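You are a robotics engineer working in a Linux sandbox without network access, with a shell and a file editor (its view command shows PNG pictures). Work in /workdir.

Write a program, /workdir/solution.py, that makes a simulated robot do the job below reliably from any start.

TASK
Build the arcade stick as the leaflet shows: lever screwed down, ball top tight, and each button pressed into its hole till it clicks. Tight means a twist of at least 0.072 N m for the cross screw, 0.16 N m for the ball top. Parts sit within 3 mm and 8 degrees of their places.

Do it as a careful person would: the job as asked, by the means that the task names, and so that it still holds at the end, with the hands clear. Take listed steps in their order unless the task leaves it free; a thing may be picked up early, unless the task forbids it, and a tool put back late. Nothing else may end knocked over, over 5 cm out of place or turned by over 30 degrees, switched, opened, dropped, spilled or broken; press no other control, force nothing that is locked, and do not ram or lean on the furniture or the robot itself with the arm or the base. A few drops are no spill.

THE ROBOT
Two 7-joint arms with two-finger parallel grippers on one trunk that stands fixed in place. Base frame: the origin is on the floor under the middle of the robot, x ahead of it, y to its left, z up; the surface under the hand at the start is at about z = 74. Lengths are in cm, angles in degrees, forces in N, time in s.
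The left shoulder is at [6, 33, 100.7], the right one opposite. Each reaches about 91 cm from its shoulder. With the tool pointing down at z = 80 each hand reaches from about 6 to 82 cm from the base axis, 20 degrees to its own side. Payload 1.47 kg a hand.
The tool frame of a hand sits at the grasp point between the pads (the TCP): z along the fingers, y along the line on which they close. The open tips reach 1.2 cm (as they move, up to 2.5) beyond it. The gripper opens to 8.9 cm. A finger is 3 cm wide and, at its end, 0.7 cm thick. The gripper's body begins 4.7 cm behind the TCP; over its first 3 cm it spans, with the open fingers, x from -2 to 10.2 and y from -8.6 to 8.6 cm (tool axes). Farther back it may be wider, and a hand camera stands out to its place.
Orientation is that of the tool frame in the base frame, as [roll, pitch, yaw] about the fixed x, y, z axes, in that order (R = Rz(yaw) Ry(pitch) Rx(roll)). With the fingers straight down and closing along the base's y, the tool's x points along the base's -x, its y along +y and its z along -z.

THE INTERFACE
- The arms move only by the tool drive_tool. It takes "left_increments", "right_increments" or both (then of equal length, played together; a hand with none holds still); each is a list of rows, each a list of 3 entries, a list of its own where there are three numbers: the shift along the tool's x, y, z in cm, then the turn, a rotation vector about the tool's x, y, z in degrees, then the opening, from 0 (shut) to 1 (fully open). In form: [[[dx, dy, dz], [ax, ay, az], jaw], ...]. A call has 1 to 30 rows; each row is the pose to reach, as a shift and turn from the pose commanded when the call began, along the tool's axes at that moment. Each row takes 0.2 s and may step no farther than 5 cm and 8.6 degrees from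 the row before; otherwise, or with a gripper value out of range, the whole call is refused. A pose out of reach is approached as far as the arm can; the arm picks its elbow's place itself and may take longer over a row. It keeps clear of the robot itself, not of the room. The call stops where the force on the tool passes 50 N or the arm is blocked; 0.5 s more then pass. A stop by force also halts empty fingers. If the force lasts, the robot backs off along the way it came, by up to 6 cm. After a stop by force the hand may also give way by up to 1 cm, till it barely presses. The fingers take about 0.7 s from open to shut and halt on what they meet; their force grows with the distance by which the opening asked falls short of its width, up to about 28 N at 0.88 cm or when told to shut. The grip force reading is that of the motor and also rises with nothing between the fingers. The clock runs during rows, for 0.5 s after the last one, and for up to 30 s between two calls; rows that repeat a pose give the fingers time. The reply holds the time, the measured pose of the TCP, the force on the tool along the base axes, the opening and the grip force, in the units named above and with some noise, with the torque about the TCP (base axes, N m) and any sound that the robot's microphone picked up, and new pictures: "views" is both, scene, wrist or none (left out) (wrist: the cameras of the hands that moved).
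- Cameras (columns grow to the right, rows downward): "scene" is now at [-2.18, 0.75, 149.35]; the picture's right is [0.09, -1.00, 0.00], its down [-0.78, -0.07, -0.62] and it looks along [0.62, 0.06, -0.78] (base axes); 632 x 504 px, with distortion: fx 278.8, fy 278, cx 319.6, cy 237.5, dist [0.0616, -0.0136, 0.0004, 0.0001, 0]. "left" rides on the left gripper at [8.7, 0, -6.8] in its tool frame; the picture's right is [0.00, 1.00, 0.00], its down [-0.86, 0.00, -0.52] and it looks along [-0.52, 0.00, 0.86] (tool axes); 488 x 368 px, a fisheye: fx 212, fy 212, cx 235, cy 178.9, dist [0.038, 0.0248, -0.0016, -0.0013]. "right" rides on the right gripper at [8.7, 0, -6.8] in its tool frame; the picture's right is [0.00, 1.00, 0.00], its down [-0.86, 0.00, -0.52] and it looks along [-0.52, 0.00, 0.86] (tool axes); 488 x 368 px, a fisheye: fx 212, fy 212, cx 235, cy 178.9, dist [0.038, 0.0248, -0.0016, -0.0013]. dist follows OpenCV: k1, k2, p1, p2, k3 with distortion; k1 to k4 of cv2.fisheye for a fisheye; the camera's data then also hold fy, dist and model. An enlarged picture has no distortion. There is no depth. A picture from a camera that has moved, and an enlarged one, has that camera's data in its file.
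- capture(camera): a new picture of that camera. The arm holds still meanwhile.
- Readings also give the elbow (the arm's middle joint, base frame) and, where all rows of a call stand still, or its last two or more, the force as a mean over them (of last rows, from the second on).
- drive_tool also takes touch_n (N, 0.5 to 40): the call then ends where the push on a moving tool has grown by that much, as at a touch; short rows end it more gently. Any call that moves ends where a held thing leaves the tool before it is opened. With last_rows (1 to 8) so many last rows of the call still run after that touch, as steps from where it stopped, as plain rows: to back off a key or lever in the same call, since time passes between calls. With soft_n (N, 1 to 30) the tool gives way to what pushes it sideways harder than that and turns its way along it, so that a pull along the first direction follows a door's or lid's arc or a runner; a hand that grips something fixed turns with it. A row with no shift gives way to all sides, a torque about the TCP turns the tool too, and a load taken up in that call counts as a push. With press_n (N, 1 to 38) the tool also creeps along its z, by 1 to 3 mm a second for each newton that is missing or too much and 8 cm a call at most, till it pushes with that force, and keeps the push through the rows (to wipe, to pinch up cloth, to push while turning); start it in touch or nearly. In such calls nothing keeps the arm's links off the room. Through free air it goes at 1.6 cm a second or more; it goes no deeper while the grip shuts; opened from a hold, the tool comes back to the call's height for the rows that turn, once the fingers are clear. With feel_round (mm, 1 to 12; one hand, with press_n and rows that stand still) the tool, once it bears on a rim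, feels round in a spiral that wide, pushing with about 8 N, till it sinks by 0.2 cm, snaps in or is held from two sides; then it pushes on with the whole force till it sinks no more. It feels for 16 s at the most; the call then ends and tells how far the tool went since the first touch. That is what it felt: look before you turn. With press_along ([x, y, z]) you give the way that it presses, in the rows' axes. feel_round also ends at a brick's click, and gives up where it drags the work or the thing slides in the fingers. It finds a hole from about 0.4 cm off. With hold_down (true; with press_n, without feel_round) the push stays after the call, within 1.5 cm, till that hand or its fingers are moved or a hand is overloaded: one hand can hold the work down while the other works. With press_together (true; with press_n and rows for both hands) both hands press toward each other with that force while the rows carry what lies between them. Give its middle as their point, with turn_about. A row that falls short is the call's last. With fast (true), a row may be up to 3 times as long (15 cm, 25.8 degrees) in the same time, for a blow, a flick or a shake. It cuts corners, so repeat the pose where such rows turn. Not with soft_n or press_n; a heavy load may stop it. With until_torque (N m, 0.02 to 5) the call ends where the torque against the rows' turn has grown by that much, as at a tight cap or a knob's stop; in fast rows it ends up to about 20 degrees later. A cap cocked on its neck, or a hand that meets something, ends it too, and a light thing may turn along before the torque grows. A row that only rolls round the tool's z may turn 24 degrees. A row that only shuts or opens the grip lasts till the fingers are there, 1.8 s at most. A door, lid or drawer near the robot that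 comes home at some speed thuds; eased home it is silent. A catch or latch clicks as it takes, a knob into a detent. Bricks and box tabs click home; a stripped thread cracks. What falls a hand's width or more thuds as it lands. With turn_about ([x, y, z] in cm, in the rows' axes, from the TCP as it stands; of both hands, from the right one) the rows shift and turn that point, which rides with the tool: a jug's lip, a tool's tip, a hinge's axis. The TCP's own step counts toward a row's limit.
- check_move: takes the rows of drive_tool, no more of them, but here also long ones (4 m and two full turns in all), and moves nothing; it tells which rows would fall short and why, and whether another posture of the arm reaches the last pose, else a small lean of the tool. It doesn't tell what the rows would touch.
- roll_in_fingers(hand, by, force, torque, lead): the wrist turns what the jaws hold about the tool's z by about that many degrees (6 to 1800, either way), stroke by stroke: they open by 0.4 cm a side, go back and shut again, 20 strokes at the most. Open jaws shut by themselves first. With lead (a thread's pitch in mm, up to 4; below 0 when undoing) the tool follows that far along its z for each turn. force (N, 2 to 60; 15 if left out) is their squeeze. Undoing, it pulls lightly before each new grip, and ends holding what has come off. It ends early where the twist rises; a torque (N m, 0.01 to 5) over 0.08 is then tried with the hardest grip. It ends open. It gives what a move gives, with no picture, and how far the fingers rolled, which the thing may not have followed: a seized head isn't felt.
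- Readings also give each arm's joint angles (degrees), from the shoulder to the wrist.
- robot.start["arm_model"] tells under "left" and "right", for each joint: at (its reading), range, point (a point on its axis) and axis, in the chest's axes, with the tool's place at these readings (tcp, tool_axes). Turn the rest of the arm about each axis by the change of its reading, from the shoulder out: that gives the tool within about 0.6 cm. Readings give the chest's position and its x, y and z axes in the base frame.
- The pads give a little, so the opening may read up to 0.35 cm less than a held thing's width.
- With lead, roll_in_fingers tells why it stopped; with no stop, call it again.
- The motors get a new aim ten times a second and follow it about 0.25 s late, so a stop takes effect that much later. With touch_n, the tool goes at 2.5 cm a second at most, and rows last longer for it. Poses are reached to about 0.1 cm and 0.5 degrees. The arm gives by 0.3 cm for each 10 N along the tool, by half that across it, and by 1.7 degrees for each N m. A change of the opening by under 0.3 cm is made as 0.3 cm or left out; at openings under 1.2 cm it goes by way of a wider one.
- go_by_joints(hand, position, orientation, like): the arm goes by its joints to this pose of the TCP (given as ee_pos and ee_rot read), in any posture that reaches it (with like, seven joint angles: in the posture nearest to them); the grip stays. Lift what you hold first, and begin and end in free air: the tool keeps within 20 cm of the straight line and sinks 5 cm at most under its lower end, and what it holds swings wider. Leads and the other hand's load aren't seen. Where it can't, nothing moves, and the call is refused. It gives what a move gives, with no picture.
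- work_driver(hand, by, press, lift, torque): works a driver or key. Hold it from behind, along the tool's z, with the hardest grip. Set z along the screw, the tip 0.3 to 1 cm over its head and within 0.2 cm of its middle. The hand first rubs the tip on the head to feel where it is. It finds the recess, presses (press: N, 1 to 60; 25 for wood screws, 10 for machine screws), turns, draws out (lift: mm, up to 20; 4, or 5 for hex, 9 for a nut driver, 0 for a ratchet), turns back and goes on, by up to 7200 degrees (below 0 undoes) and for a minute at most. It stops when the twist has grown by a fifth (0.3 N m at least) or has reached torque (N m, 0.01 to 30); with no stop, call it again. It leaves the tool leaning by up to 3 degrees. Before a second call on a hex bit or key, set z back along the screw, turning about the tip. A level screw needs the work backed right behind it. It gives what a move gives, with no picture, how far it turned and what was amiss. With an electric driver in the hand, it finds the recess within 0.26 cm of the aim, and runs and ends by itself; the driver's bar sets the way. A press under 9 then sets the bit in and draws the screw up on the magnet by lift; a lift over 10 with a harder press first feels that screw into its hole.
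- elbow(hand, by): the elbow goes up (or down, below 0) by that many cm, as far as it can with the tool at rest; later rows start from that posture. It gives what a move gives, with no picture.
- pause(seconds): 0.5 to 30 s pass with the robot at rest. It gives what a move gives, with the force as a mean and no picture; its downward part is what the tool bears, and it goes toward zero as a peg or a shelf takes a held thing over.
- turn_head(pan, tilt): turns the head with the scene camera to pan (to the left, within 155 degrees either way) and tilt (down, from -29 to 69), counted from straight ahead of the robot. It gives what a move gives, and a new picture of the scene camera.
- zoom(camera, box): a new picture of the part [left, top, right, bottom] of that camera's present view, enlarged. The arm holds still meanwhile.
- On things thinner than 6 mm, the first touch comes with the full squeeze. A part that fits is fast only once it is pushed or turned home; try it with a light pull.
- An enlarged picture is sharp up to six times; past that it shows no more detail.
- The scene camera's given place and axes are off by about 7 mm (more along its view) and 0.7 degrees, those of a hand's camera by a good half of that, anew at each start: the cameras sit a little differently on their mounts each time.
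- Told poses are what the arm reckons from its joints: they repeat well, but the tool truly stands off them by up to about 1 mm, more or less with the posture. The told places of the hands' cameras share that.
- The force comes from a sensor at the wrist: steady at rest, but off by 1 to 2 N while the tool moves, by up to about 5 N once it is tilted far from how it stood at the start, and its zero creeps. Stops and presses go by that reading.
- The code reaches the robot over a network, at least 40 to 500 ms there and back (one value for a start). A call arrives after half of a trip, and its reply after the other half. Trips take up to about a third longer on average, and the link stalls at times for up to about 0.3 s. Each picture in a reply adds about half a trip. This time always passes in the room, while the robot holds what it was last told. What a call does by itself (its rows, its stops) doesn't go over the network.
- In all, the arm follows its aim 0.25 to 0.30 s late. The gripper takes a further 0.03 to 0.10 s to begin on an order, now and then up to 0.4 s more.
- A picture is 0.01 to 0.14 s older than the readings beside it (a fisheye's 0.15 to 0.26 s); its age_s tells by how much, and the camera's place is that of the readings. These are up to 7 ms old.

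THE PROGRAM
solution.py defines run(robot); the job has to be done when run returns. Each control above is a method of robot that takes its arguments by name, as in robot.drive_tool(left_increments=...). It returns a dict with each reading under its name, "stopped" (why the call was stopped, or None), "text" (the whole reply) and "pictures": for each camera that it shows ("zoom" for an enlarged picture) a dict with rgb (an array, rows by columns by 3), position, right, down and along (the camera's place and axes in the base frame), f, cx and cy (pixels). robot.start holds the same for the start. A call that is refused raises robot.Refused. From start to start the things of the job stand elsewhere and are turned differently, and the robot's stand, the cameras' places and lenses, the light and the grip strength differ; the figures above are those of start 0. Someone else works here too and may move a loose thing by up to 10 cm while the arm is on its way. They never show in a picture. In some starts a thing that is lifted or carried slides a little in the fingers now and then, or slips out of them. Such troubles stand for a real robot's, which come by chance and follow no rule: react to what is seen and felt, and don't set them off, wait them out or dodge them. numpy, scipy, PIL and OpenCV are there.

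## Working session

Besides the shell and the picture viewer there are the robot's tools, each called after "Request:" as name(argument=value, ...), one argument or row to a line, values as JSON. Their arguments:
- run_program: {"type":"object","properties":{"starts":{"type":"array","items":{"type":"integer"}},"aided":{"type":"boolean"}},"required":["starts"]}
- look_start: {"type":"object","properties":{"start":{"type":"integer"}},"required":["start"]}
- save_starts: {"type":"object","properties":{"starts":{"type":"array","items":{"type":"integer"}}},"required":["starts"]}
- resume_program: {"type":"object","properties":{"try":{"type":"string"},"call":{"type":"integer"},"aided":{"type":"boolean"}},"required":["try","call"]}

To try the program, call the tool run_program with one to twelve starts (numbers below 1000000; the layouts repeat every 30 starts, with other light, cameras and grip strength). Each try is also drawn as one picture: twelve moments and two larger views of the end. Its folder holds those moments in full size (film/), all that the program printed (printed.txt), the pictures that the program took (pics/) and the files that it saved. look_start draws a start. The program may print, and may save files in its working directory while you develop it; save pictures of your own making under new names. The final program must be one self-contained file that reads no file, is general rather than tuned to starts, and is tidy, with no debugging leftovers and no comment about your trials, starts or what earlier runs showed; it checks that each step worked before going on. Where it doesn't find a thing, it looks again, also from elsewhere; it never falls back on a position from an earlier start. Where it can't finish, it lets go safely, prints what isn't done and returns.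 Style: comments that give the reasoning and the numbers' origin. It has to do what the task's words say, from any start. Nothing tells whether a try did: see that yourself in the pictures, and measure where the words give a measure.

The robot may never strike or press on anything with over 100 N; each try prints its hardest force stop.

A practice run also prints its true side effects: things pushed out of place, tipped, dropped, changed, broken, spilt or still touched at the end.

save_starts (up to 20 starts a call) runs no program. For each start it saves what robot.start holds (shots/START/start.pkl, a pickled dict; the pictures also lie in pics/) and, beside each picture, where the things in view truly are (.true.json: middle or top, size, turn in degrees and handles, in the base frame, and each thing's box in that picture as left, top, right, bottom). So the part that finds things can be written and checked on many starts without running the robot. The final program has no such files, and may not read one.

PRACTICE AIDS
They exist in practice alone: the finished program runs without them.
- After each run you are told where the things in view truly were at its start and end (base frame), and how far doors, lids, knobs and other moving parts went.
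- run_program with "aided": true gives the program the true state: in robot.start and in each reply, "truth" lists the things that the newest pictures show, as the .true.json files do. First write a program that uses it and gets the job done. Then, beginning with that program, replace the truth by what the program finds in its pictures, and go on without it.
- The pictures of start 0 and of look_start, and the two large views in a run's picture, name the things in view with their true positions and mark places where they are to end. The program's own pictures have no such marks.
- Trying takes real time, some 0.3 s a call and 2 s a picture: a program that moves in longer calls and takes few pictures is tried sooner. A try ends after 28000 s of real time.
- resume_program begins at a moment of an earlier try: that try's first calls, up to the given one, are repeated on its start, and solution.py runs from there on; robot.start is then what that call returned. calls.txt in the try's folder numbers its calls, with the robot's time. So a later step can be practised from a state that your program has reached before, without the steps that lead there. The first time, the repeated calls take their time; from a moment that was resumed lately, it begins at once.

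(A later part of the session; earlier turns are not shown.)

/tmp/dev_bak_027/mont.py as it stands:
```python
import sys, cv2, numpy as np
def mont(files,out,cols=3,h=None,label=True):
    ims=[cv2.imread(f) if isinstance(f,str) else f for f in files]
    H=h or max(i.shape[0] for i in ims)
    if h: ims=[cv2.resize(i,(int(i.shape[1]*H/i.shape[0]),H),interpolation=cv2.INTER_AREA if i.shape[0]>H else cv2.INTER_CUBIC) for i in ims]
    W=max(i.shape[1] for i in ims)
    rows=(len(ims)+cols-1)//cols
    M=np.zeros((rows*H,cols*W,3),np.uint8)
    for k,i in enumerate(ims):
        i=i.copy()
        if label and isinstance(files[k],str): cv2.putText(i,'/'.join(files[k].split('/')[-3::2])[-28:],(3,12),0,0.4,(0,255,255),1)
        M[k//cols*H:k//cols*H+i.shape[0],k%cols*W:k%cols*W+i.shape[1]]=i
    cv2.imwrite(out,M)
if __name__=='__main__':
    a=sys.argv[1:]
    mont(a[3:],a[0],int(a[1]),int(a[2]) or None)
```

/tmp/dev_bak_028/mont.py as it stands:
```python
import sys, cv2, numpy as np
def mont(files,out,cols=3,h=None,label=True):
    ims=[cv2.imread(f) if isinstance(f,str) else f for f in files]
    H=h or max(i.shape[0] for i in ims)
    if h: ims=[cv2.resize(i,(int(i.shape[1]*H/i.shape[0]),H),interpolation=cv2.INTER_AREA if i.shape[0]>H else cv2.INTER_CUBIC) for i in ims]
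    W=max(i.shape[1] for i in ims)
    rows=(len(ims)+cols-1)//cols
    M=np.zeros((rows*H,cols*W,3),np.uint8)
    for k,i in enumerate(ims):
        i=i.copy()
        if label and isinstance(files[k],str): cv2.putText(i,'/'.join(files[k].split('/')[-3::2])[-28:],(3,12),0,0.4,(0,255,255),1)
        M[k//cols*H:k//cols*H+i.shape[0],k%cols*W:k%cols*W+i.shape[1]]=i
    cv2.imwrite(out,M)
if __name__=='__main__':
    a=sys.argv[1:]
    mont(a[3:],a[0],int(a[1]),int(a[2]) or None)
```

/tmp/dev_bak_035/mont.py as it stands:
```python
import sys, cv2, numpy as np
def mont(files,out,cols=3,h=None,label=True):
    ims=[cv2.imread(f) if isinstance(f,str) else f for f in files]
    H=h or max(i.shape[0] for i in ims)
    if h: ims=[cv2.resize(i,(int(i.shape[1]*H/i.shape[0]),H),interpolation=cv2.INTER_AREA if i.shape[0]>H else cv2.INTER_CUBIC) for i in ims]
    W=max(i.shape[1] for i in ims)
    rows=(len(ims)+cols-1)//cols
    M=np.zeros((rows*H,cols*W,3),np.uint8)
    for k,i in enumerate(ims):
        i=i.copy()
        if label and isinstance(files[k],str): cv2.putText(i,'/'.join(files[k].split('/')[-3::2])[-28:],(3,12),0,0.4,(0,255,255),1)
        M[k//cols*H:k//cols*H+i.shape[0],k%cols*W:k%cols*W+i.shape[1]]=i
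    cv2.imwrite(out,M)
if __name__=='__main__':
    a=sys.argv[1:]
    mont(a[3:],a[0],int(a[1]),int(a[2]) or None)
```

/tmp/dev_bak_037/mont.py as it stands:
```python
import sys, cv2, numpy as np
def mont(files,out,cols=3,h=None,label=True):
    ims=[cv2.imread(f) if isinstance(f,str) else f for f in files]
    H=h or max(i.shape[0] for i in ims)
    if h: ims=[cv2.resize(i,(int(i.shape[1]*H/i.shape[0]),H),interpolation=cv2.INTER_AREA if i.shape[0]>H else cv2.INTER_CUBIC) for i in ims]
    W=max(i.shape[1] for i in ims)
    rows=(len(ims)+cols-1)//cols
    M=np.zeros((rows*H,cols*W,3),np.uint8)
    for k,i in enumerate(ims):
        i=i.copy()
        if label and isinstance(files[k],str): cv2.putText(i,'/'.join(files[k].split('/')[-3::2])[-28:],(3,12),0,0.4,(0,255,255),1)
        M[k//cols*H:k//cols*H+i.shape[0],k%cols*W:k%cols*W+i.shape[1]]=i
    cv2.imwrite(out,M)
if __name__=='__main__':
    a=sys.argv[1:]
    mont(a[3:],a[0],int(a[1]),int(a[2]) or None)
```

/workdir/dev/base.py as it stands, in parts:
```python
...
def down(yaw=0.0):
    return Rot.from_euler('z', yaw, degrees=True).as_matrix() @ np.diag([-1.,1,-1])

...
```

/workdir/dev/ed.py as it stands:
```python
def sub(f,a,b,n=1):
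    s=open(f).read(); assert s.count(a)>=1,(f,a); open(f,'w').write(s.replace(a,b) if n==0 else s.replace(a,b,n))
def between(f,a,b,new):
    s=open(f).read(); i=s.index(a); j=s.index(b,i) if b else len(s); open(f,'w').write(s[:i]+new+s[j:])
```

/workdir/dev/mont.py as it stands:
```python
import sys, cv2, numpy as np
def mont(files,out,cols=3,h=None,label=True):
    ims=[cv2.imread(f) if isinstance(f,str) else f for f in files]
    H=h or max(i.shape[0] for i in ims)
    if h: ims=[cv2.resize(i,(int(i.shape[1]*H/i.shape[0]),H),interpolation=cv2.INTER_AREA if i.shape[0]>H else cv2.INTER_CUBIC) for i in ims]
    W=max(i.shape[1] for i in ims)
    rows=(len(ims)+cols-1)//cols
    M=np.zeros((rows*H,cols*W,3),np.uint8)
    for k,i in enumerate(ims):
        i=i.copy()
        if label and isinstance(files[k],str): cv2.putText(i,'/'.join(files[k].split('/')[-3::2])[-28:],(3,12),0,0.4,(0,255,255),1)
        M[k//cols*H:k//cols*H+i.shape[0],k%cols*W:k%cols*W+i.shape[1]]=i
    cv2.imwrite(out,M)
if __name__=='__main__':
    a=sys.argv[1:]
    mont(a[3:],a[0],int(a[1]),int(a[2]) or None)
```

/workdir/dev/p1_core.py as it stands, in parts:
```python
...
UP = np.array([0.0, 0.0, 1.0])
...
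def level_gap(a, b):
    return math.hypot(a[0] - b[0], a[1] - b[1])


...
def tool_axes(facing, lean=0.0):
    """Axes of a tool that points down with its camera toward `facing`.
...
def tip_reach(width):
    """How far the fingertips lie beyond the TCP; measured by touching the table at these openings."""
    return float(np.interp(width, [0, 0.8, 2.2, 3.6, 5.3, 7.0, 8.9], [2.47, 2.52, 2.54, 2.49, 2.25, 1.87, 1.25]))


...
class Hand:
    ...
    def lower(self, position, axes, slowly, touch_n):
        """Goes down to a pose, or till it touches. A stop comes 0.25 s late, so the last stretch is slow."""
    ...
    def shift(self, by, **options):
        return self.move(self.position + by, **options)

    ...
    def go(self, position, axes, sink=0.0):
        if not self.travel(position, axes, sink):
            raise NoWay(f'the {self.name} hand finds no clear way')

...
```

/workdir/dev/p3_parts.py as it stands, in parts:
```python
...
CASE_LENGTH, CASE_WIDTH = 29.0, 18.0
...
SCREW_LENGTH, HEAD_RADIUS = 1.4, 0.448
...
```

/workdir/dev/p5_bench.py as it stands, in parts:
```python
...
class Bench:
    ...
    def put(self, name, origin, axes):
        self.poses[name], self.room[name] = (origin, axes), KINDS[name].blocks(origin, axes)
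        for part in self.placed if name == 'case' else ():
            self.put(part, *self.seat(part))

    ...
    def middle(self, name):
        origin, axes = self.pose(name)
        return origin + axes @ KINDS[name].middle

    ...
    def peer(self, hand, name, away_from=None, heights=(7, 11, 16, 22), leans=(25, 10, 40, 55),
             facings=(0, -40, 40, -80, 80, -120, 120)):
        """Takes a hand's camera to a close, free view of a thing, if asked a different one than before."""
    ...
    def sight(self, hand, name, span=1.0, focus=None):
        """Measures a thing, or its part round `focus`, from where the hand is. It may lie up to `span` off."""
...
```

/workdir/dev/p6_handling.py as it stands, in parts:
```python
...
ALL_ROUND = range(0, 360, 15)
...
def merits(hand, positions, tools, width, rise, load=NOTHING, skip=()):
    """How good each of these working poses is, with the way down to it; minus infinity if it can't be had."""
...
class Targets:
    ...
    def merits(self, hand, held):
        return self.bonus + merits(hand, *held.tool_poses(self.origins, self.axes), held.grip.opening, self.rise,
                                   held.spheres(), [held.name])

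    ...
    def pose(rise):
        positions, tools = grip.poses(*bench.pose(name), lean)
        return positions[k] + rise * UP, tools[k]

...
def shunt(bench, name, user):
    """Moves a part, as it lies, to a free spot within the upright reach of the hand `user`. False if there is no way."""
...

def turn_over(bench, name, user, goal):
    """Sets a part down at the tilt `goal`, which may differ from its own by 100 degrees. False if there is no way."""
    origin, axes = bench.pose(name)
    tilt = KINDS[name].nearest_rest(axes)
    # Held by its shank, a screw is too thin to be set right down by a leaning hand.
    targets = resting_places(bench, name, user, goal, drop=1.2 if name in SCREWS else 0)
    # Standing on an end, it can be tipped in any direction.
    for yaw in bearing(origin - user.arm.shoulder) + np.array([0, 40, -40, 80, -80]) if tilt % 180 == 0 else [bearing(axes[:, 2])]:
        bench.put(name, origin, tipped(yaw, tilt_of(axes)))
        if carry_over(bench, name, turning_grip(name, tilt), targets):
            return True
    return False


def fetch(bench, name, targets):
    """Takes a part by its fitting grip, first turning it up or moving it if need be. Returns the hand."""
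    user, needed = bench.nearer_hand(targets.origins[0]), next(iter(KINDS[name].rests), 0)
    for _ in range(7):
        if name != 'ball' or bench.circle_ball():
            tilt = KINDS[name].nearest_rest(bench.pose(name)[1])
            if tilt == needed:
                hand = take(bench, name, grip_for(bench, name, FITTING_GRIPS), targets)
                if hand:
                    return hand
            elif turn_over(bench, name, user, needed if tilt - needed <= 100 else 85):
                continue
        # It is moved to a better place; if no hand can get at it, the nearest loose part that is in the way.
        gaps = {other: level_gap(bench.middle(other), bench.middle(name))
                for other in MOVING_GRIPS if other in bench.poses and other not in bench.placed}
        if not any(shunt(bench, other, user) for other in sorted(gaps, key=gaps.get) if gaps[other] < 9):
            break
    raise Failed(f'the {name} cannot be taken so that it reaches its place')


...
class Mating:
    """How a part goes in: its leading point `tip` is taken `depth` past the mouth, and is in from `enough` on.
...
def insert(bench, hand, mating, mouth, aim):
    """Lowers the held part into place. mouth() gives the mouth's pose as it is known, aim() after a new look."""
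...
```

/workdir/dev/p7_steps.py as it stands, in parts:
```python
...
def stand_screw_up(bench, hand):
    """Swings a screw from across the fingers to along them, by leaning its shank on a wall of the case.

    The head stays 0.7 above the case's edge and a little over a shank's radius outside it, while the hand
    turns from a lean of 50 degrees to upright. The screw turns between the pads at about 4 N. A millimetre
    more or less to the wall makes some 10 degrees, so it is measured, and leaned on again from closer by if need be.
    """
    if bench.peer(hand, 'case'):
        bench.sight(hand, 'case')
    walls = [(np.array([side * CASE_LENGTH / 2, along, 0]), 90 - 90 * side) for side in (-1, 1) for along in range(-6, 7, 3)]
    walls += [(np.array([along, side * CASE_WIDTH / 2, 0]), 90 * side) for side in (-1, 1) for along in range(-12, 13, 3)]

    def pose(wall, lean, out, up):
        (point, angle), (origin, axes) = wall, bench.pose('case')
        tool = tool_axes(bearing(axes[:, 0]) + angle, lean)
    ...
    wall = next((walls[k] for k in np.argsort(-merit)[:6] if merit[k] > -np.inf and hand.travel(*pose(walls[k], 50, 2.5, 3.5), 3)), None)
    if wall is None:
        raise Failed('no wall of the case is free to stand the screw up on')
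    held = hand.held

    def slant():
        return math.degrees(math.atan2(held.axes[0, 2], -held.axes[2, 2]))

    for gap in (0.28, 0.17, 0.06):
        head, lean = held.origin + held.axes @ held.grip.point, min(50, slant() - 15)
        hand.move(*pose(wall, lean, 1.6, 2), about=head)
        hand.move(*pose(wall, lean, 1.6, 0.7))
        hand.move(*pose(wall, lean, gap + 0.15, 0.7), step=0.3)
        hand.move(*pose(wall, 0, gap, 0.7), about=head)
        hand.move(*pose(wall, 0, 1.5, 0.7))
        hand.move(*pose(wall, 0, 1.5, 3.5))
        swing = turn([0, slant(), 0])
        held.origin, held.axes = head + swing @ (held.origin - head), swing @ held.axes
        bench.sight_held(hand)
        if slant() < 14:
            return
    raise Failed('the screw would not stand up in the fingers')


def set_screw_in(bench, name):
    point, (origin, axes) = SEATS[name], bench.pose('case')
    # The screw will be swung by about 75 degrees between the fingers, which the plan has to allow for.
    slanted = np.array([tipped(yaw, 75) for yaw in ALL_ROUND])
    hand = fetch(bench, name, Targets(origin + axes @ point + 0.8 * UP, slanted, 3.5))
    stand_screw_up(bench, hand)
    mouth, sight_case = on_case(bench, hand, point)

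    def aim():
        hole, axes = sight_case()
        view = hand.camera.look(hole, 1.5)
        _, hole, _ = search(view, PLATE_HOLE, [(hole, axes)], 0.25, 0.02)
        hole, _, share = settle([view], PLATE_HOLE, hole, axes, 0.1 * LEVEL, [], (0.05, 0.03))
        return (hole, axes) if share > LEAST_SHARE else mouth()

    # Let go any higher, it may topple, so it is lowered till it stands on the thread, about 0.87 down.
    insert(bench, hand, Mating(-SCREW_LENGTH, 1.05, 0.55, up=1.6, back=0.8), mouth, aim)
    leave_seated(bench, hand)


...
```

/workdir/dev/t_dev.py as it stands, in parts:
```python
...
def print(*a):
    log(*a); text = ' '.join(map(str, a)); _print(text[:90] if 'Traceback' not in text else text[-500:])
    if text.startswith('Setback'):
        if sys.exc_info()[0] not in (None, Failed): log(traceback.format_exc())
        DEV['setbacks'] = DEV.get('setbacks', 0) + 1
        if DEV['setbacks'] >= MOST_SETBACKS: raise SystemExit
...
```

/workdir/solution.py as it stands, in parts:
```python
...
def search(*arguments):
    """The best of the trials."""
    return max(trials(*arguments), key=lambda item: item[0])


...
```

View /workdir/runs/050_start235/film.png

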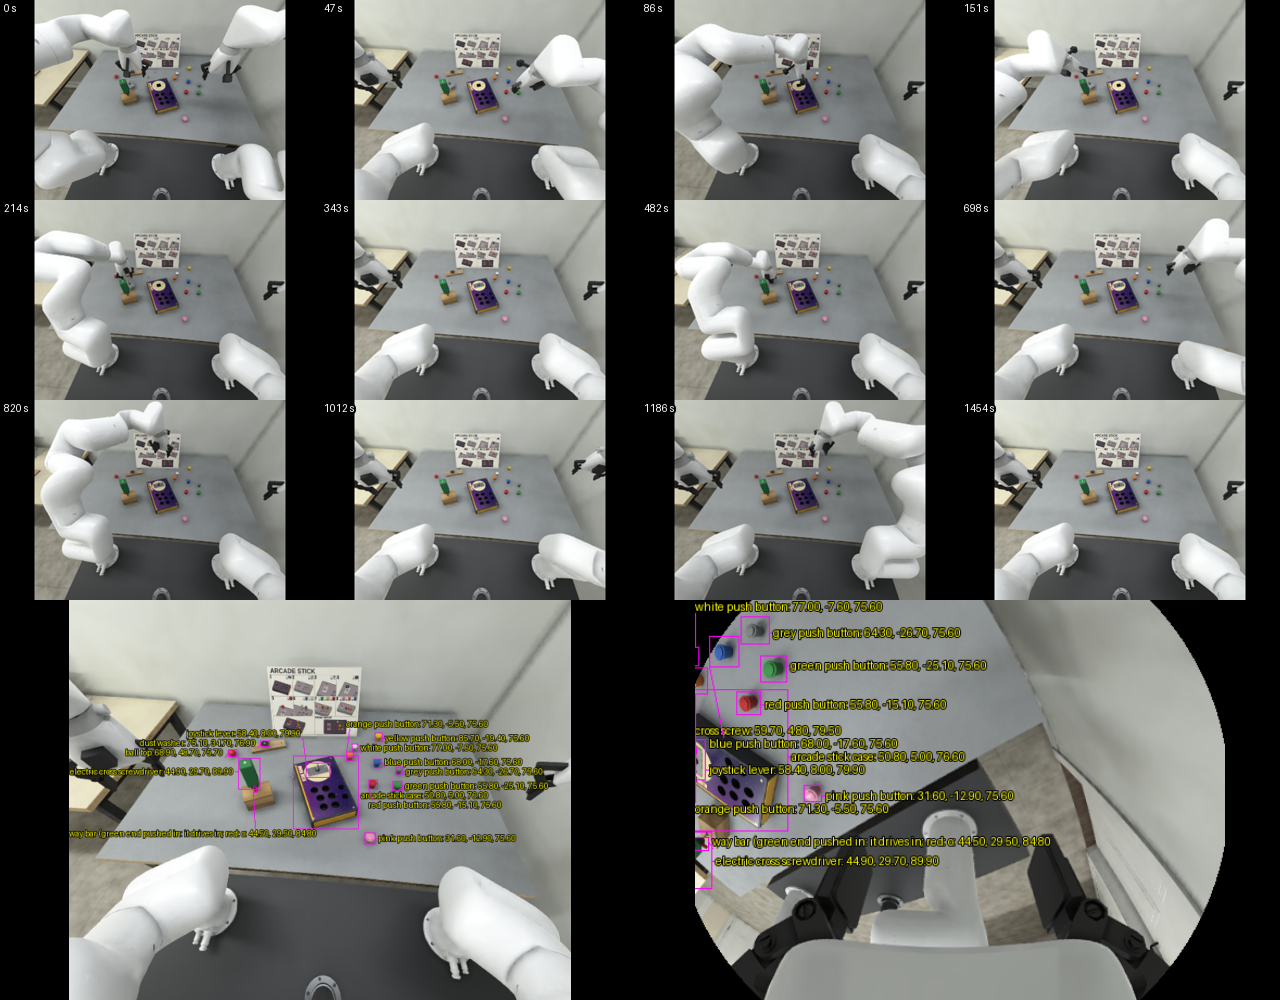

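```bash
cd /workdir/runs/050_start235 && ls pics | tr '\n' ' '; echo; awk '{printf "%s:%s ", $1, substr($4,1,2)}' calls.txt | cut -c1-3600
```

```text
000_left.json 000_left.png 000_right.json 000_right.png 000_scene.json 000_scene.png 008_zoom.json 008_zoom.png 009_zoom.json 009_zoom.png 010_zoom.json 010_zoom.png 015_zoom.json 015_zoom.png 019_zoom.json 019_zoom.png 024_zoom.json 024_zoom.png 028_zoom.json 028_zoom.png 037_zoom.json 037_zoom.png 041_zoom.json 041_zoom.png 046_zoom.json 046_zoom.png 051_zoom.json 051_zoom.png 060_zoom.json 060_zoom.png 065_zoom.json 065_zoom.png 070_zoom.json 070_zoom.png 074_zoom.json 074_zoom.png 079_zoom.json 079_zoom.png 084_zoom.json 084_zoom.png 093_zoom.json 093_zoom.png 097_zoom.json 097_zoom.png 1002_zoom.json 1002_zoom.png 1006_zoom.json 1006_zoom.png 1010_zoom.json 1010_zoom.png 1014_zoom.json 1014_zoom.png 1020_zoom.json 1020_zoom.png 1027_zoom.json 1027_zoom.png 102_zoom.json 102_zoom.png 1031_zoom.json 1031_zoom.png 1038_zoom.json 1038_zoom.png 1042_zoom.json 1042_zoom.png 1046_zoom.json 1046_zoom.png 1050_zoom.json 1050_zoom.png 107_zoom.json 107_zoom.png 112_zoom.json 112_zoom.png 116_zoom.json 116_zoom.png 125_zoom.json 125_zoom.png 133_zoom.json 133_zoom.png 137_zoom.json 137_zoom.png 146_zoom.json 146_zoom.png 150_zoom.json 150_zoom.png 155_zoom.json 155_zoom.png 159_zoom.json 159_zoom.png 164_zoom.json 164_zoom.png 168_zoom.json 168_zoom.png 173_zoom.json 173_zoom.png 182_zoom.json 182_zoom.png 186_zoom.json 186_zoom.png 195_zoom.json 195_zoom.png 199_zoom.json 199_zoom.png 208_zoom.json 208_zoom.png 219_zoom.json 219_zoom.png 230_zoom.json 230_zoom.png 231_zoom.json 231_zoom.png 232_zoom.json 232_zoom.png 237_zoom.json 237_zoom.png 241_zoom.json 241_zoom.png 245_zoom.json 245_zoom.png 249_zoom.json 249_zoom.png 253_zoom.json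 253_zoom.png 258_zoom.json 258_zoom.png 262_zoom.json 262_zoom.png 266_zoom.json 266_zoom.png 270_zoom.json 270_zoom.png 277_zoom.json 277_zoom.png 281_zoom.json 281_zoom.png 285_zoom.json 285_zoom.png 289_zoom.json 289_zoom.png 294_zoom.json 294_zoom.png 298_zoom.json 298_zoom.png 302_zoom.json 302_zoom.png 306_zoom.json 306_zoom.png 310_zoom.json 310_zoom.png 317_zoom.json 317_zoom.png 324_zoom.json 324_zoom.png 328_zoom.json 328_zoom.png 336_zoom.json 336_zoom.png 340_zoom.json 340_zoom.png 344_zoom.json 344_zoom.png 349_zoom.json 349_zoom.png 353_zoom.json 353_zoom.png 357_zoom.json 357_zoom.png 361_zoom.json 361_zoom.png 375_zoom.json 375_zoom.png 379_zoom.json 379_zoom.png 384_zoom.json 384_zoom.png 392_zoom.json 392_zoom.png 403_zoom.json 403_zoom.png 407_zoom.json 407_zoom.png 411_zoom.json 411_zoom.png 413_zoom.json 413_zoom.png 421_zoom.json 421_zoom.png 426_zoom.json 426_zoom.png 439_zoom.json 439_zoom.png 444_zoom.json 444_zoom.png 448_zoom.json 448_zoom.png 459_zoom.json 459_zoom.png 460_zoom.json 460_zoom.png 461_zoom.json 461_zoom.png 465_zoom.json 465_zoom.png 470_zoom.json 470_zoom.png 474_zoom.json 474_zoom.png 478_zoom.json 478_zoom.png 482_zoom.json 482_zoom.png 486_zoom.json 486_zoom.png 490_zoom.json 490_zoom.png 494_zoom.json 494_zoom.png 498_zoom.json 498_zoom.png 505_zoom.json 505_zoom.png 509_zoom.json 509_zoom.png 513_zoom.json 513_zoom.png 517_zoom.json 517_zoom.png 521_zoom.json 521_zoom.png 525_zoom.json 525_zoom.png 529_zoom.json 529_zoom.png 533_zoom.json 533_zoom.png 538_zoom.json 538_zoom.png 544_zoom.json 544_zoom.png 550_zoom.json 550_zoom.png 555_zoom.json 555_zoom.png 562_zoom.json 562_zoom.png 566_zoom.json 566_zoom.png 570_zoom.json 570_zoom.png 575_zoom.json 575_zoom.png 580_zoom.json 580_zoom.png 581_zoom.json 581_zoom.png 582_zoom.json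 582_zoom.png 586_zoom.json 586_zoom.png 590_zoom.json 590_zoom.png 594_zoom.json 594_zoom.png 598_zoom.json 598_zoom.png 602_zoom.json 602_zoom.png 606_zoom.json 606_zoom.png 610_zoom.json 610_zoom.png 615_zoom.json 615_zoom.png 619_zoom.json 619_zoom.png 625_zoom.json 625_zoom.png 629_zoom.json 629_zoom.png 633_zoom.json 633_zoom.png 637_zoom.json 637_zoom.png 641_zoom.json 641_zoom.png 645_zoom.json 645_zoom.png 649_zoom.json 649_zoom.png 653_zoom.json 653_zoom.png 658_zoom.json 658_zoom.png 664_zoom.json 664_zoom.png 670_zoom.json 670_zoom.png 674_zoom.json 674_zoom.png 682_zoom.json 682_zoom.png 686_zoom.json 686_zoom.png 690_zoom.json 690_zoom.png 694_zoom.json 694_zoom.png 699_zoom.json 699_zoom.png 700_zoom.json 700_zoom.png 701_zoom.json 701_zoom.png 705_zoom.json 705_zoom.png 709_zoom.json 709_zoom.png 714_zoom.json 714_zoom.png 718_zoom.json 718_zoom.png 722_zoom.json 722_zoom.png 726_zoom.json 726_zoom.png 730_zoom.json 730_zoom.png 734_zoom.json 734_zoom.png 738_zoom.json 738_zoom.png 744_zoom.json 744_zoom.png 748_zoom.json 748_zoom.png 752_zoom.json 752_zoom.png 756_zoom.json 756_zoom.png 760_zoom.json 760_zoom.png 765_zoom.json 765_zoom.png 769_zoom.json 769_zoom.png 773_zoom.json 773_zoom.png 777_zoom.json 777_zoom.png 783_zoom.json 783_zoom.png 789_zoom.json 789_zoom.png 794_zoom.json 794_zoom.png 801_zoom.json 801_zoom.png 805_zoom.json 805_zoom.png 809_zoom.json 809_zoom.png 813_zoom.json 813_zoom.png 818_zoom.json 818_zoom.png 819_zoom.json 819_zoom.png 820_zoom.json 820_zoom.png 824_zoom.json 824_zoom.png 828_zoom.json 828_zoom.png 833_zoom.json 833_zoom.png 837_zoom.json 837_zoom.png 841_zoom.json 841_zoom.png 845_zoom.json 845_zoom.png 849_zoom.json 849_zoom.png 853_zoom.json 853_zoom.png 857_zoom.json 857_zoom.png 863_zoom.json 863_zoom.png 867_zoom.json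 867_zoom.png 871_zoom.json 871_zoom.png 875_zoom.json 875_zoom.png 879_zoom.json 879_zoom.png 883_zoom.json 883_zoom.png 887_zoom.json 887_zoom.png 892_zoom.json 892_zoom.png 896_zoom.json 896_zoom.png 902_zoom.json 902_zoom.png 908_zoom.json 908_zoom.png 912_zoom.json 912_zoom.png 920_zoom.json 920_zoom.png 924_zoom.json 924_zoom.png 928_zoom.json 928_zoom.png 932_zoom.json 932_zoom.png 937_zoom.json 937_zoom.png 938_zoom.json 938_zoom.png 939_zoom.json 939_zoom.png 943_zoom.json 943_zoom.png 947_zoom.json 947_zoom.png 951_zoom.json 951_zoom.png 955_zoom.json 955_zoom.png 959_zoom.json 959_zoom.png 963_zoom.json 963_zoom.png 967_zoom.json 967_zoom.png 972_zoom.json 972_zoom.png 976_zoom.json 976_zoom.png 982_zoom.json 982_zoom.png 986_zoom.json 986_zoom.png 990_zoom.json 990_zoom.png 994_zoom.json 994_zoom.png 998_zoom.json 998_zoom.png 
1:ch 2:dr 3:ch 4:dr 5:go 6:zo 7:zo 8:zo 9:ch 10:dr 11:pa 12:zo 13:ch 14:dr 15:pa 16:zo 17:ch 18:dr 19:pa 20:zo 21:ch 22:dr 23:pa 24:zo 25:ch 26:dr 27:go 28:ch 29:dr 30:pa 31:zo 32:ch 33:dr 34:pa 35:zo 36:ch 37:dr 38:pa 39:zo 40:ch 41:dr 42:pa 43:zo 44:ch 45:dr 46:ch 47:dr 48:dr 49:pa 50:zo 51:ch 52:dr 53:pa 54:zo 55:ch 56:dr 57:pa 58:zo 59:ch 60:dr 61:pa 62:zo 63:ch 64:dr 65:pa 66:zo 67:ch 68:dr 69:pa 70:zo 71:ch 72:dr 73:go 74:ch 75:dr 76:pa 77:zo 78:ch 79:dr 80:pa 81:zo 82:ch 83:dr 84:pa 85:zo 86:ch 87:dr 88:pa 89:zo 90:ch 91:dr 92:pa 93:zo 94:ch 95:dr 96:pa 97:zo 98:ch 99:dr 100:go 101:ch 102:dr 103:pa 104:zo 105:ch 106:dr 107:ch 108:dr 109:pa 110:zo 111:ch 112:dr 113:pa 114:zo 115:ch 116:dr 117:go 118:ch 119:dr 120:pa 121:zo 122:ch 123:dr 124:pa 125:zo 126:ch 127:dr 128:pa 129:zo 130:ch 131:dr 132:pa 133:zo 134:ch 135:dr 136:pa 137:zo 138:ch 139:dr 140:pa 141:zo 142:ch 143:dr 144:pa 145:zo 146:dr 147:dr 148:dr 149:dr 150:ch 151:dr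 152:pa 153:zo 154:ch 155:dr 156:pa 157:zo 158:dr 159:dr 160:dr 161:dr 162:dr 163:dr 164:pa 165:zo 166:ch 167:dr 168:pa 169:zo 170:dr 171:dr 172:dr 173:dr 174:ch 175:dr 176:pa 177:zo 178:ch 179:dr 180:dr 181:dr 182:dr 183:dr 184:dr 185:dr 186:pa 187:zo 188:dr 189:ch 190:dr 191:dr 192:dr 193:dr 194:ch 195:dr 196:go 197:zo 198:zo 199:zo 200:ch 201:dr 202:pa 203:zo 204:ch 205:dr 206:pa 207:zo 208:ch 209:dr 210:pa 211:zo 212:ch 213:dr 214:pa 215:zo 216:ch 217:dr 218:pa 219:zo 220:ch 221:dr 222:pa 223:zo 224:ch 225:dr 226:pa 227:zo 228:ch 229:dr 230:pa 231:zo 232:ch 233:dr 234:pa 235:zo 236:ch 237:dr 238:ch 239:dr 240:pa 241:zo 242:ch 243:dr 244:pa 245:zo 246:ch 247:dr 248:pa 249:zo 250:ch 251:dr 252:pa 253:zo 254:ch 255:dr 256:pa 257:zo 258:ch 259:dr 260:pa 261:zo 262:ch 263:dr 264:pa 265:zo 266:ch 267:dr 268:pa 269:zo 270:ch 271:dr 272:pa 273:zo 274:ch 275:dr 276:ch 277:dr 278:pa 279:zo 280:ch 281:dr 282:ch 283:dr 284:pa 285:zo 286:ch 287:dr 288:pa 289:zo 290:ch 291:dr 292:go 293:ch 294:dr 295:pa 296:zo 297:ch 298:dr 299:pa 300:zo 301:ch 302:dr 303:pa 304:zo 305:ch 306:dr 307:pa 308:zo 309:ch 310:dr 311:pa 312:zo 313:ch 314:dr 315:pa 316:zo 317:ch 318:dr 319:pa 320:zo 321:dr 322:dr 323:dr 324:dr 325:ch 326:dr 327:dr 328:dr 329:dr 330:ch 331:dr 332:pa 333:zo 334:ch 335:dr 336:pa 337:zo 338:ch 339:dr 340:pa 341:zo 342:dr 343:dr 344:dr 345:dr 346:ch 347:dr 348:pa 349:zo 350:ch 351:dr 352:dr 353:dr 354:dr 355:dr 356:dr 357:dr 358:pa 359:zo 360:ch 361:dr 362:pa 363:zo 364:ch 365:dr 366:pa 367:zo 368:pa 369:zo 370:dr 371:dr 372:dr 373:dr 374:dr 375:dr 376:pa 377:zo 378:ch 379:dr 380:pa 381:zo 382:dr 383:dr 384:dr 385:dr 386:ch 387:dr 388:dr 389:dr 390:dr 391:ch 392:dr 393:pa 394:zo 395:ch 396:dr 397:pa 398:zo 399:ch 400:dr 401:pa 402:zo 403:dr 404:dr 405:dr 406:dr 407:ch 408:dr 409:dr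 410:ch 411:dr 412:go 413:zo 414:zo 415:zo 416:ch 417:dr 418:pa 419:zo 420:ch 421:dr 422:pa 423:zo 424:ch 425:dr 426:pa 427:zo 428:ch 429:dr 430:pa 431:zo 432:ch 433:dr 434:pa 435:zo 436:ch 437:dr 438:pa 439:zo 440:ch 441:dr 442:pa 443:zo 444:ch 445:dr 446:pa 447:zo 448:ch 449:dr 450:pa 451:zo 452:ch 453:dr 454:ch 455:dr 456:pa 457:zo 458:ch 459:dr 460:pa 461:zo 462:ch 463:dr 464:pa 465:zo 466:ch 467:dr 468:pa 469:zo 470:ch 471:dr 472:pa 473:zo 474:ch 475:dr 476:pa 477:zo 478:ch 479:dr 480:pa 481:zo 482:ch 483:dr 484:pa 485:zo 486:ch 487:dr 488:pa 489:zo 490:ch 491:dr 492:ch 493:dr 494:pa 495:zo 496:ch 497:dr 498:ch 499:dr 500:pa 501:zo 502:ch 503:dr 504:pa 505:zo 506:ch 507:dr 508:go 509:ch 510:dr 511:pa 512:zo 513:ch 514:dr 515:pa 516:zo 517:ch 518:dr 519:pa 520:zo 521:ch 522:dr 523:pa 524:zo 525:dr 526:ch 527:dr 528:go 529:zo 530:z
```

```bash
cd /workdir/dev && python3 mont.py /tmp/m.png 5 300 ../runs/050_start235/pics/{199,208,219,384,403,407,426,439,444,448}_zoom.png && echo ok; for n in 219 448; do cat ../runs/050_start235/pics/${n}_zoom.json | tr -d ' \n'; echo; done
```

```text
ok
{"position":[28.2,-7.43,91.64],"right":[-0.3795,0.9252,0.0027],"down":[0.7932,0.3239,0.5157],"along":[0.4762,0.1978,-0.8568],"f":1704.4,"cx":275.4,"cy":-238.3,"age_s":0.203}
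{"position":[58.38,42.2,87.4],"right":[0.8881,0.4596,-0.0005],"down":[0.394,-0.7606,0.5161],"along":[0.2368,-0.4585,-0.8566],"f":1714.7,"cx":268.3,"cy":-9.0,"age_s":0.202}
```

View /tmp/m.png

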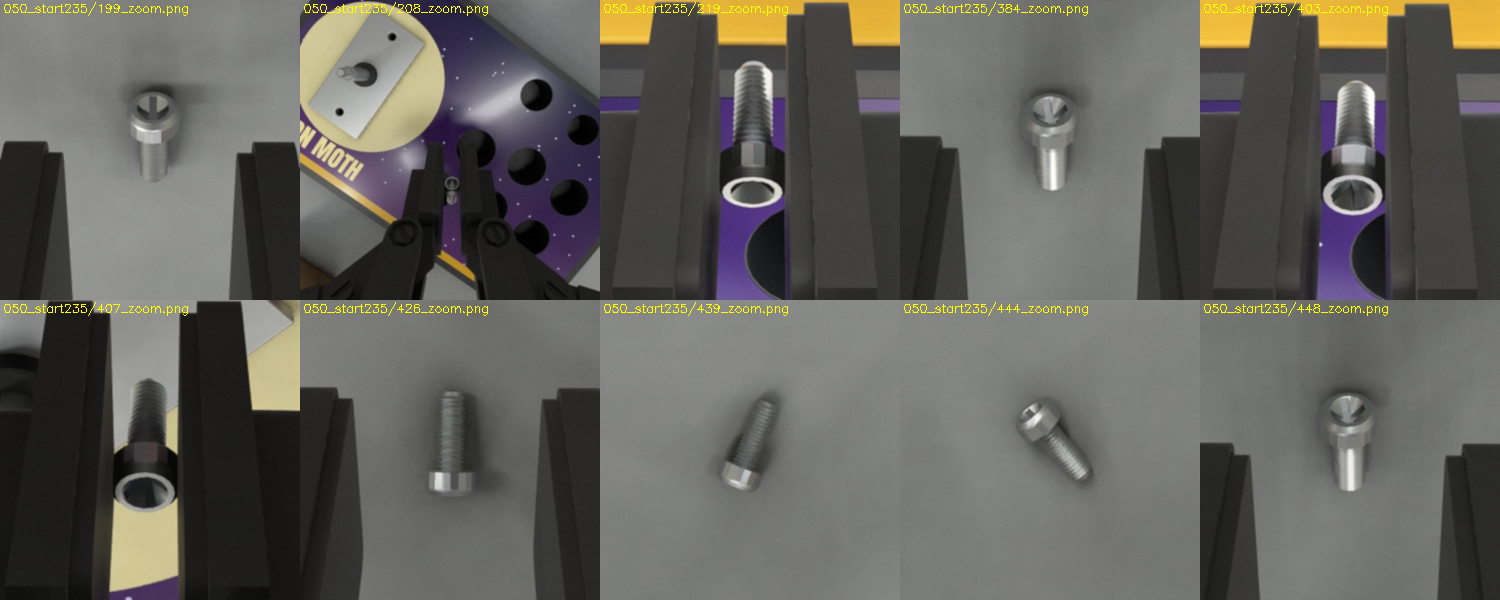

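```bash
cd /workdir && cat /tmp/st.py; python3 - <<'E'
import glob,re,math,numpy as np
rows=[]
for f in sorted(glob.glob('runs/04*/log.txt')):
    first=False
    for l in open(f):
        if ' grip ' in l and 'screw' in l: first=True
        elif first and ' held ' in l and 'screw' in l:
            first=False
            h=[float(x) for x in re.search(r'hold \[(.*?)\]',l).group(1).split()]
            z=[float(x) for x in re.search(r' z \[(.*?)\]',l).group(1).split()]
            rows.append((f[5:8],round(math.degrees(math.atan2(z[0],-z[2]))),h[0],h[2]))
import itertools
for k,g in itertools.groupby(rows,key=lambda r:r[0]):
    g=list(g); print(k,[r[1] for r in g], np.round(np.mean([r[1:] for r in g],0),2), np.round(np.std([r[1:] for r in g],0),2))
E
grep -n "for gap" runs/04[0-9]*/solution.py | awk -F'[/:]' '{print substr($2,1,3), $5}' | uniq; grep -n "def tip_reach" -A6 dev/p1_core.py; grep -n "def hand_spheres" -A28 dev/p1_core.py; grep -n "CASE_LENGTH" dev/p3_parts.py | head -2
```

```text
import sys,glob,re,math
for run in sys.argv[1:]:
    for d in sorted(glob.glob(f'/workdir/runs/{run}_*')):
        L=open(d+'/log.txt').read().split('\n'); out=[]; cur=None
        for l in L:
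            if ' grip ' in l and 'screw' in l: cur=[l.split('lean ')[1].split()[0]+'|']; out.append(cur)
            m=re.search(r'held \w+ screw .* z \[ *([-\d.]+) +([-\d.]+) +([-\d.]+) *\].*tilt ([\d.]+)/(\d+)',l)
            if m and cur is not None: cur.append(f"{math.degrees(math.atan2(float(m[1]),-float(m[3]))):.0f}({m[5]})")
            if 'seat' in l and 'screw' in l and cur is not None: cur.append('OK' if 'True' in l else 'NO')
        print(d[-12:],' ; '.join(' '.join(c[:9]) for c in out))
040 [-1, 1, -1, -1, -1, -1, -1, -7, 3, 2, -1, -2, 1, -1, -5, -2, -10, -1, -12, -9, -11, -4, -1, -2, -1] [-2.72 -1.1   2.07] [3.94 0.06 0.07]
041 [27, 29, -1, -1, 25, -2, -3, -1, 23, 19, 10, 15, 6, 1, 7, -1, 21, 12, 3, 15, 27, 9, 6, -1, -1] [ 9.76 -1.1   2.06] [10.58  0.06  0.07]
042 [-1, 7] [ 3.   -1.1   1.96] [4.   0.03 0.02]
044 [2, -9, -10, -4, -1, -1] [-3.83 -1.1   2.07] [4.37 0.06 0.04]
049 [7, 12] [ 9.5  -1.14  2.01] [2.5  0.01 0.01]
040     for gap in (0.25, 0.12, 0)
041     for gap in (0.42, 0.22, 0.05)
042     for gap in (0.28, 0.17, 0.06)
043     for gap in (0.28, 0.17, 0.06)
044     for gap in (0.28, 0.17, 0.06)
049     for gap in (0.28, 0.17, 0.06)
78:def tip_reach(width):
79-    """How far the fingertips lie beyond the TCP; measured by touching the table at these openings."""
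80-    return float(np.interp(width, [0, 0.8, 2.2, 3.6, 5.3, 7.0, 8.9], [2.47, 2.52, 2.54, 2.49, 2.25, 1.87, 1.25]))
81-
82-
83-# ---------------------------------------------------------------- the room, as far as the arms must avoid it
84-
131:def hand_spheres(width):
132-    """Spheres (x, y, z, radius in the tool frame) round a hand whose fingers stand `width` apart."""
133-    tip = tip_reach(width)
134-    spheres = [(0, -3, -6.9, 2.4), (0, 0, -6.9, 2.4), (0, 3, -6.9, 2.4),       # body
135-               (0, -2, -11, 3.5), (0, 2, -11, 3.5), (0, 0, -15, 4.2),
136-               (9.2, 0, -7.2, 2.4), (6.3, 0, -10.5, 1.2)]                       # camera and its stalk
137-    for side in (-1, 1):
138-        pad = width / 2
139-        spheres += [(-3.8, side * 1.5, z, 2.1) for z in (-9.4, -12)]            # counterweight
140-        spheres += [(x, side * (pad + 0.35), tip - back, 0.37)
141-                    for x in (-1.15, -0.4, 0.4, 1.15) for back in (0.37, 1.2)]
142-        spheres += [(x, side * (pad + 0.5), tip - back, 0.7) for x in (-0.8, 0.8) for back in (2.2, 3.6)]
143-        spheres += [(0, side * (pad + 0.7), tip - 1.5, 0.6), (0, side * (pad + 0.8), tip - 5.4, 1.5),
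144-                    (0, side * (pad + 2.9), tip - 7.2, 1.5)]                    # rib and knuckles
145-    return np.array(spheres)
146-
147-
148-class Arm:
149-    """Kinematics of one arm, from the model that the robot gives. Works on many postures at once."""
150-
151-    def __init__(self, model, chest):
152-        self.low, self.high = np.array(model['range']).T
153-        axes, shift, points, directions = np.eye(3), np.zeros(3), [], []
154-        for point, axis, reading in zip(model['point'], model['axis'], model['at']):
155-            point, axis = np.array(point), unit(np.array(axis))
156-            points.append(axes @ point + shift + chest)
157-            directions.append(axes @ axis)
158-            back = turn(-reading * axis)
159-            shift, axes = shift + axes @ (point - back @ point), axes @ back
8:CASE_LENGTH, CASE_WIDTH = 29.0, 18.0
```

```bash
cd /workdir && python3 /tmp/st.py 041 040 044
```

```text
041_start210 15| ; 0| 27(28) 42(1) 32(14) OK ; 0| ; 0| 29(41) 19(20) 41(1) 35(21) 19(16) OK
041_start211 0| -1(1) -1(1) OK ; 0| -1(1) -2(0) OK
041_start212 0| 25(25) 25(1) OK ; 0| ; 0| -2(2) -2(0) OK
041_start215 0| ; 0| -3(3) -2(1) OK ; 0| -1(1) -1(1) OK
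041_start216 30| ; 0| 23(24) 23(1) OK ; 30| ; 0| 19(20) 19(1) OK
041_start217 15| ; 0| 10(11) 10(0) OK ; 30| ; 0| 15(15) 15(1) OK
041_start218 0| ; 0| 6(6) 6(1) 6(0) OK ; 0| 1(1) 1(1) 1(0) OK
041_start219 0| 7(8) 7(1) OK ; 0| -1(1) -1(1) OK
041_start221 0| ; 0| 21(22) 31(1) 31(9) 15(9) NO NO NO ; 0| 12(12) 16(1) 18(4) 19(5) 12(6) 13(1) 13(1) 17(1) ; 0| 3(3) 3(0) 4(1) 5(1) 2(2) 2(0) 1(0) 1(1)
041_start222 30| ; 0| 15(15) 16(1) OK ; 30| ; 0| 27(27) 27(1) OK
041_start223 0| ; 0| ; 15| ; 0| 9(9) 8(1) OK ; 30| ; 0| 6(6) 6(1) OK
041_start224 0| -1(2) -1(1) OK ; 15| ; 0| -1(1) -1(1) OK
040_start183 0| -1(1) 0(0) OK ; 0| 1(1) 1(1) OK
040_start184 0| ; 0| -1(1) -1(1) OK ; 30| ; 0| -1(1) -1(1) OK
040_start190 0| -1(1) -1(1) OK ; 15| ; 0| -1(1) -1(1) OK
040_start195 0| ; 15| ; 0| -1(1) -1(1) OK ; 0| -7(16) -16(8) OK
040_start197 0| ; 0| 3(4) 3(1) OK ; 15| ; 0| 2(3) 2(1) OK
040_start199 0| -1(1) -1(1) OK ; 0| -2(1) -1(1) OK
040_start201 0| ; 0| 1(0) -1(2) 0(1) 0(1) 0(1) OK ; 0| -1(1) -1(1) OK
040_start203 15| ; 0| -5(4) -5(2) OK ; 0| ; 0| -2(0) -1(1) -1(0) -1(1) -1(1) OK
040_start204 0| -10(24) -24(15) ; 0| -1(1) 0(1) OK ; 0| -12(11) -12(1) OK
040_start205 0| -9(9) -9(1) OK ; 30| ; 0| -11(11) -11(1) -11(0) OK
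040_start206 0| -4(4) -4(1) OK ; 30| ; 0| -1(1) -1(1) OK
040_start208 45| ; 0| -2(1) -1(2) -1(1) -1(1) OK ; 15| ; 15| ; 15| ; 15| ; 25| ; 15| ; 15| ; 15| ; 15| ; 45| ; 15| ; 15| ; 15| ; 15| ; 60| ; 0| -1(0) -1(1) OK
044_start226 0| 2(2) 2(1) OK ; 0| ; 0| -9(10) -9(1) NO OK
044_start234 0| -10(10) -10(1) -10(0) -10(1) OK ; 0| -4(4) -4(1) OK
044_start237 0| -1(1) -1(1) OK ; 0| -1(2) -1(1) OK
```

```bash
cd /workdir/dev && python3 - <<'E'
from ed import *
sub('p7_steps.py','''    # Let go any higher, it may topple, so it is lowered till it stands on the thread, about 0.87 down.
    insert(bench, hand, Mating(-SCREW_LENGTH, 1.05, 0.55, up=1.6, back=0.8), mouth, aim)
''','''    insert(bench, hand, Mating(-SCREW_LENGTH, 0.75, 0.5, up=1.6, back=0.8), mouth, aim)
    # Let go before it stands on the thread, which is about 0.87 down, it may topple.
    hand.shift(-0.3 * UP, step=0.1, touch_n=3)
''')
sub('p7_steps.py','for gap in (0.28, 0.17, 0.06):','for gap in (0.36, 0.26, 0.16, 0.06):')
sub('p7_steps.py','if slant() < 14:','if slant() < 12:')
sub('p7_steps.py','''    more or less to the wall makes some 10 degrees, so it is measured, and leaned on again from closer by if need be.
''','''    more or less to the wall makes some 10 degrees, and too much can't be undone, so it goes by steps and measures.
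''')
sub('p6_handling.py','''def turn_over(bench, name, user, goal):''','''def push_case_from(bench, name):
    """Pushes the case away from a part that lies too near a wall for the fingers. False if there is no way."""
    origin, axes = bench.pose('case')
    place, half = ((bench.middle(name) - origin) @ axes)[:2], np.array([CASE_LENGTH, CASE_WIDTH]) / 2
    gaps = np.abs(place) - half
    if not 0 < gaps.max() < 4:
        return False
    outward = axes[:, gaps.argmax()] * np.sign(place[gaps.argmax()])
    # The shut fingers come down 3.5 from the wall, to 1.2 below its top, and so pass over the part.
    tips = origin + axes[:, :2] @ np.clip(place, 1 - half, half - 1) + 4.5 * outward - 1.2 * UP
    tools = np.array([tool_axes(facing, lean) for lean in (0, 15, 30) for facing in ALL_ROUND])
    positions = tips - tip_reach(0) * tools[:, :, 2]
    merit = np.array([np.minimum(merits(hand, positions, tools, 0, 3), merits(hand, positions - 3 * outward, tools, 0, 3, skip=['case']))
                      for hand in bench.hands]) - 5 * tools[:, 2, 2]
    if merit.max() == -np.inf:
        return False
    side, k = np.unravel_index(merit.argmax(), merit.shape)
    hand = bench.hands[side]
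    hand.opening = 0
    hand.go(positions[k] + 3 * UP, tools[k], 3)
    met_wall = not hand.lower(positions[k], tools[k], slowly=1.0, touch_n=5) and hand.shift(-3 * outward, step=0.2, touch_n=5)
    if met_wall:
        hand.shift(-1.7 * outward, step=0.3)        # a screw can be taken from 2 off the wall on
        hand.shift(outward)
        bench.put('case', origin - 1.5 * outward, axes)
    hand.shift(3 * UP)
    if bench.peer(hand, 'case'):
        bench.sight(hand, 'case', span=2)
    return bool(met_wall)


def turn_over(bench, name, user, goal):''')
sub('p6_handling.py','''        # It is moved to a better place; if no hand can get at it, the nearest loose part that is in the way.
        gaps = {other: level_gap(bench.middle(other), bench.middle(name))
                for other in MOVING_GRIPS if other in bench.poses and other not in bench.placed}
        if not any(shunt(bench, other, user) for other in sorted(gaps, key=gaps.get) if gaps[other] < 9):
            break
''','''        # It is moved to a better place. If no hand can get at it, what is in the way is moved instead.
        gaps = {other: level_gap(bench.middle(other), bench.middle(name))
                for other in MOVING_GRIPS if other in bench.poses and other not in bench.placed}
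        if not (any(shunt(bench, other, user) for other in sorted(gaps, key=gaps.get) if gaps[other] < 9)
                or push_case_from(bench, name)):
            break
''')
E
sed -n '/^class Camera/,/^def /p' p2_view.py | head -60
```

```text
class Camera:
    """Takes enlarged pictures of places in the room."""

    def __init__(self, robot, name, hand=None):
        self.robot, self.name, self.hand = robot, name, hand
        self.error = np.zeros(6)
        self.lens = robot.start['pictures'][name]
        self.place = self.lens['position'], np.array([self.lens[k] for k in ('right', 'down', 'along')]).T
        if hand:
            self.mount = hand.to_tool(self.place[0]), hand.axes.T @ self.place[1]

    def eyes(self, positions, axes):
        """Where a hand's camera is at these poses of the tool."""
        return positions + axes @ self.mount[0]

    def pixels(self, points):
        """Where points lie in the whole, distorted picture."""
        eye, axes = (self.hand.to_base(self.mount[0]), self.hand.axes @ self.mount[1]) if self.hand else self.place
        x, y, z = ((points - eye - axes @ self.error[3:]) @ axes @ turn(self.error[:3])).T
        k, off_axis = self.lens['dist'], np.hypot(x, y) + 1e-9
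        if self.lens['model'] == 'fisheye':
            angle = np.arctan2(off_axis, z)
            radius = angle * (1 + sum(k[i] * angle ** (2 * i + 2) for i in range(4)))
        else:
            radius = off_axis / z
            radius = radius * (1 + k[0] * radius ** 2 + k[1] * radius ** 4)
        return np.c_[self.lens['cx'] + self.lens['f'] * radius * x / off_axis,
                     self.lens['cy'] + self.lens['fy'] * radius * y / off_axis]

    def look(self, point, radius):
        """A picture that takes in `radius` round a point."""
        if self.hand:
            # Hand pictures are up to 0.26 s old, so the arm has to have been still for that long.
            self.hand.read(self.robot.pause(seconds=0.5))
        middle, *rim = self.pixels(np.vstack([point, point + radius * np.eye(3)]))
        size = np.array(self.lens['rgb'].shape[1::-1])
        half = np.clip(np.linalg.norm(rim - middle, axis=1).max(), 28, 130 if self.hand else 200)    # 28: enlarged six times
        middle = np.clip(middle, half, size - half)
        reply = self.robot.zoom(camera=self.name, box=np.r_[middle - half, middle + half].tolist())
        view = View(reply['pictures']['zoom'], self.error)
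        view.tool = self.hand and (self.hand.position, self.hand.axes, self.hand.width)
        view.load = self.hand.held.spheres() if self.hand and self.hand.held else NOTHING
        return view


# ---------------------------------------------------------------- fitting outlines to pictures

def circle(centre, radius, axes=np.eye(3), count=36):
```

Request:
save_starts(
  starts=[235],
)

```text
shots/235: start.pkl, pics/000_scene.true.json, pics/000_right.true.json, pics/000_left.true.json
```

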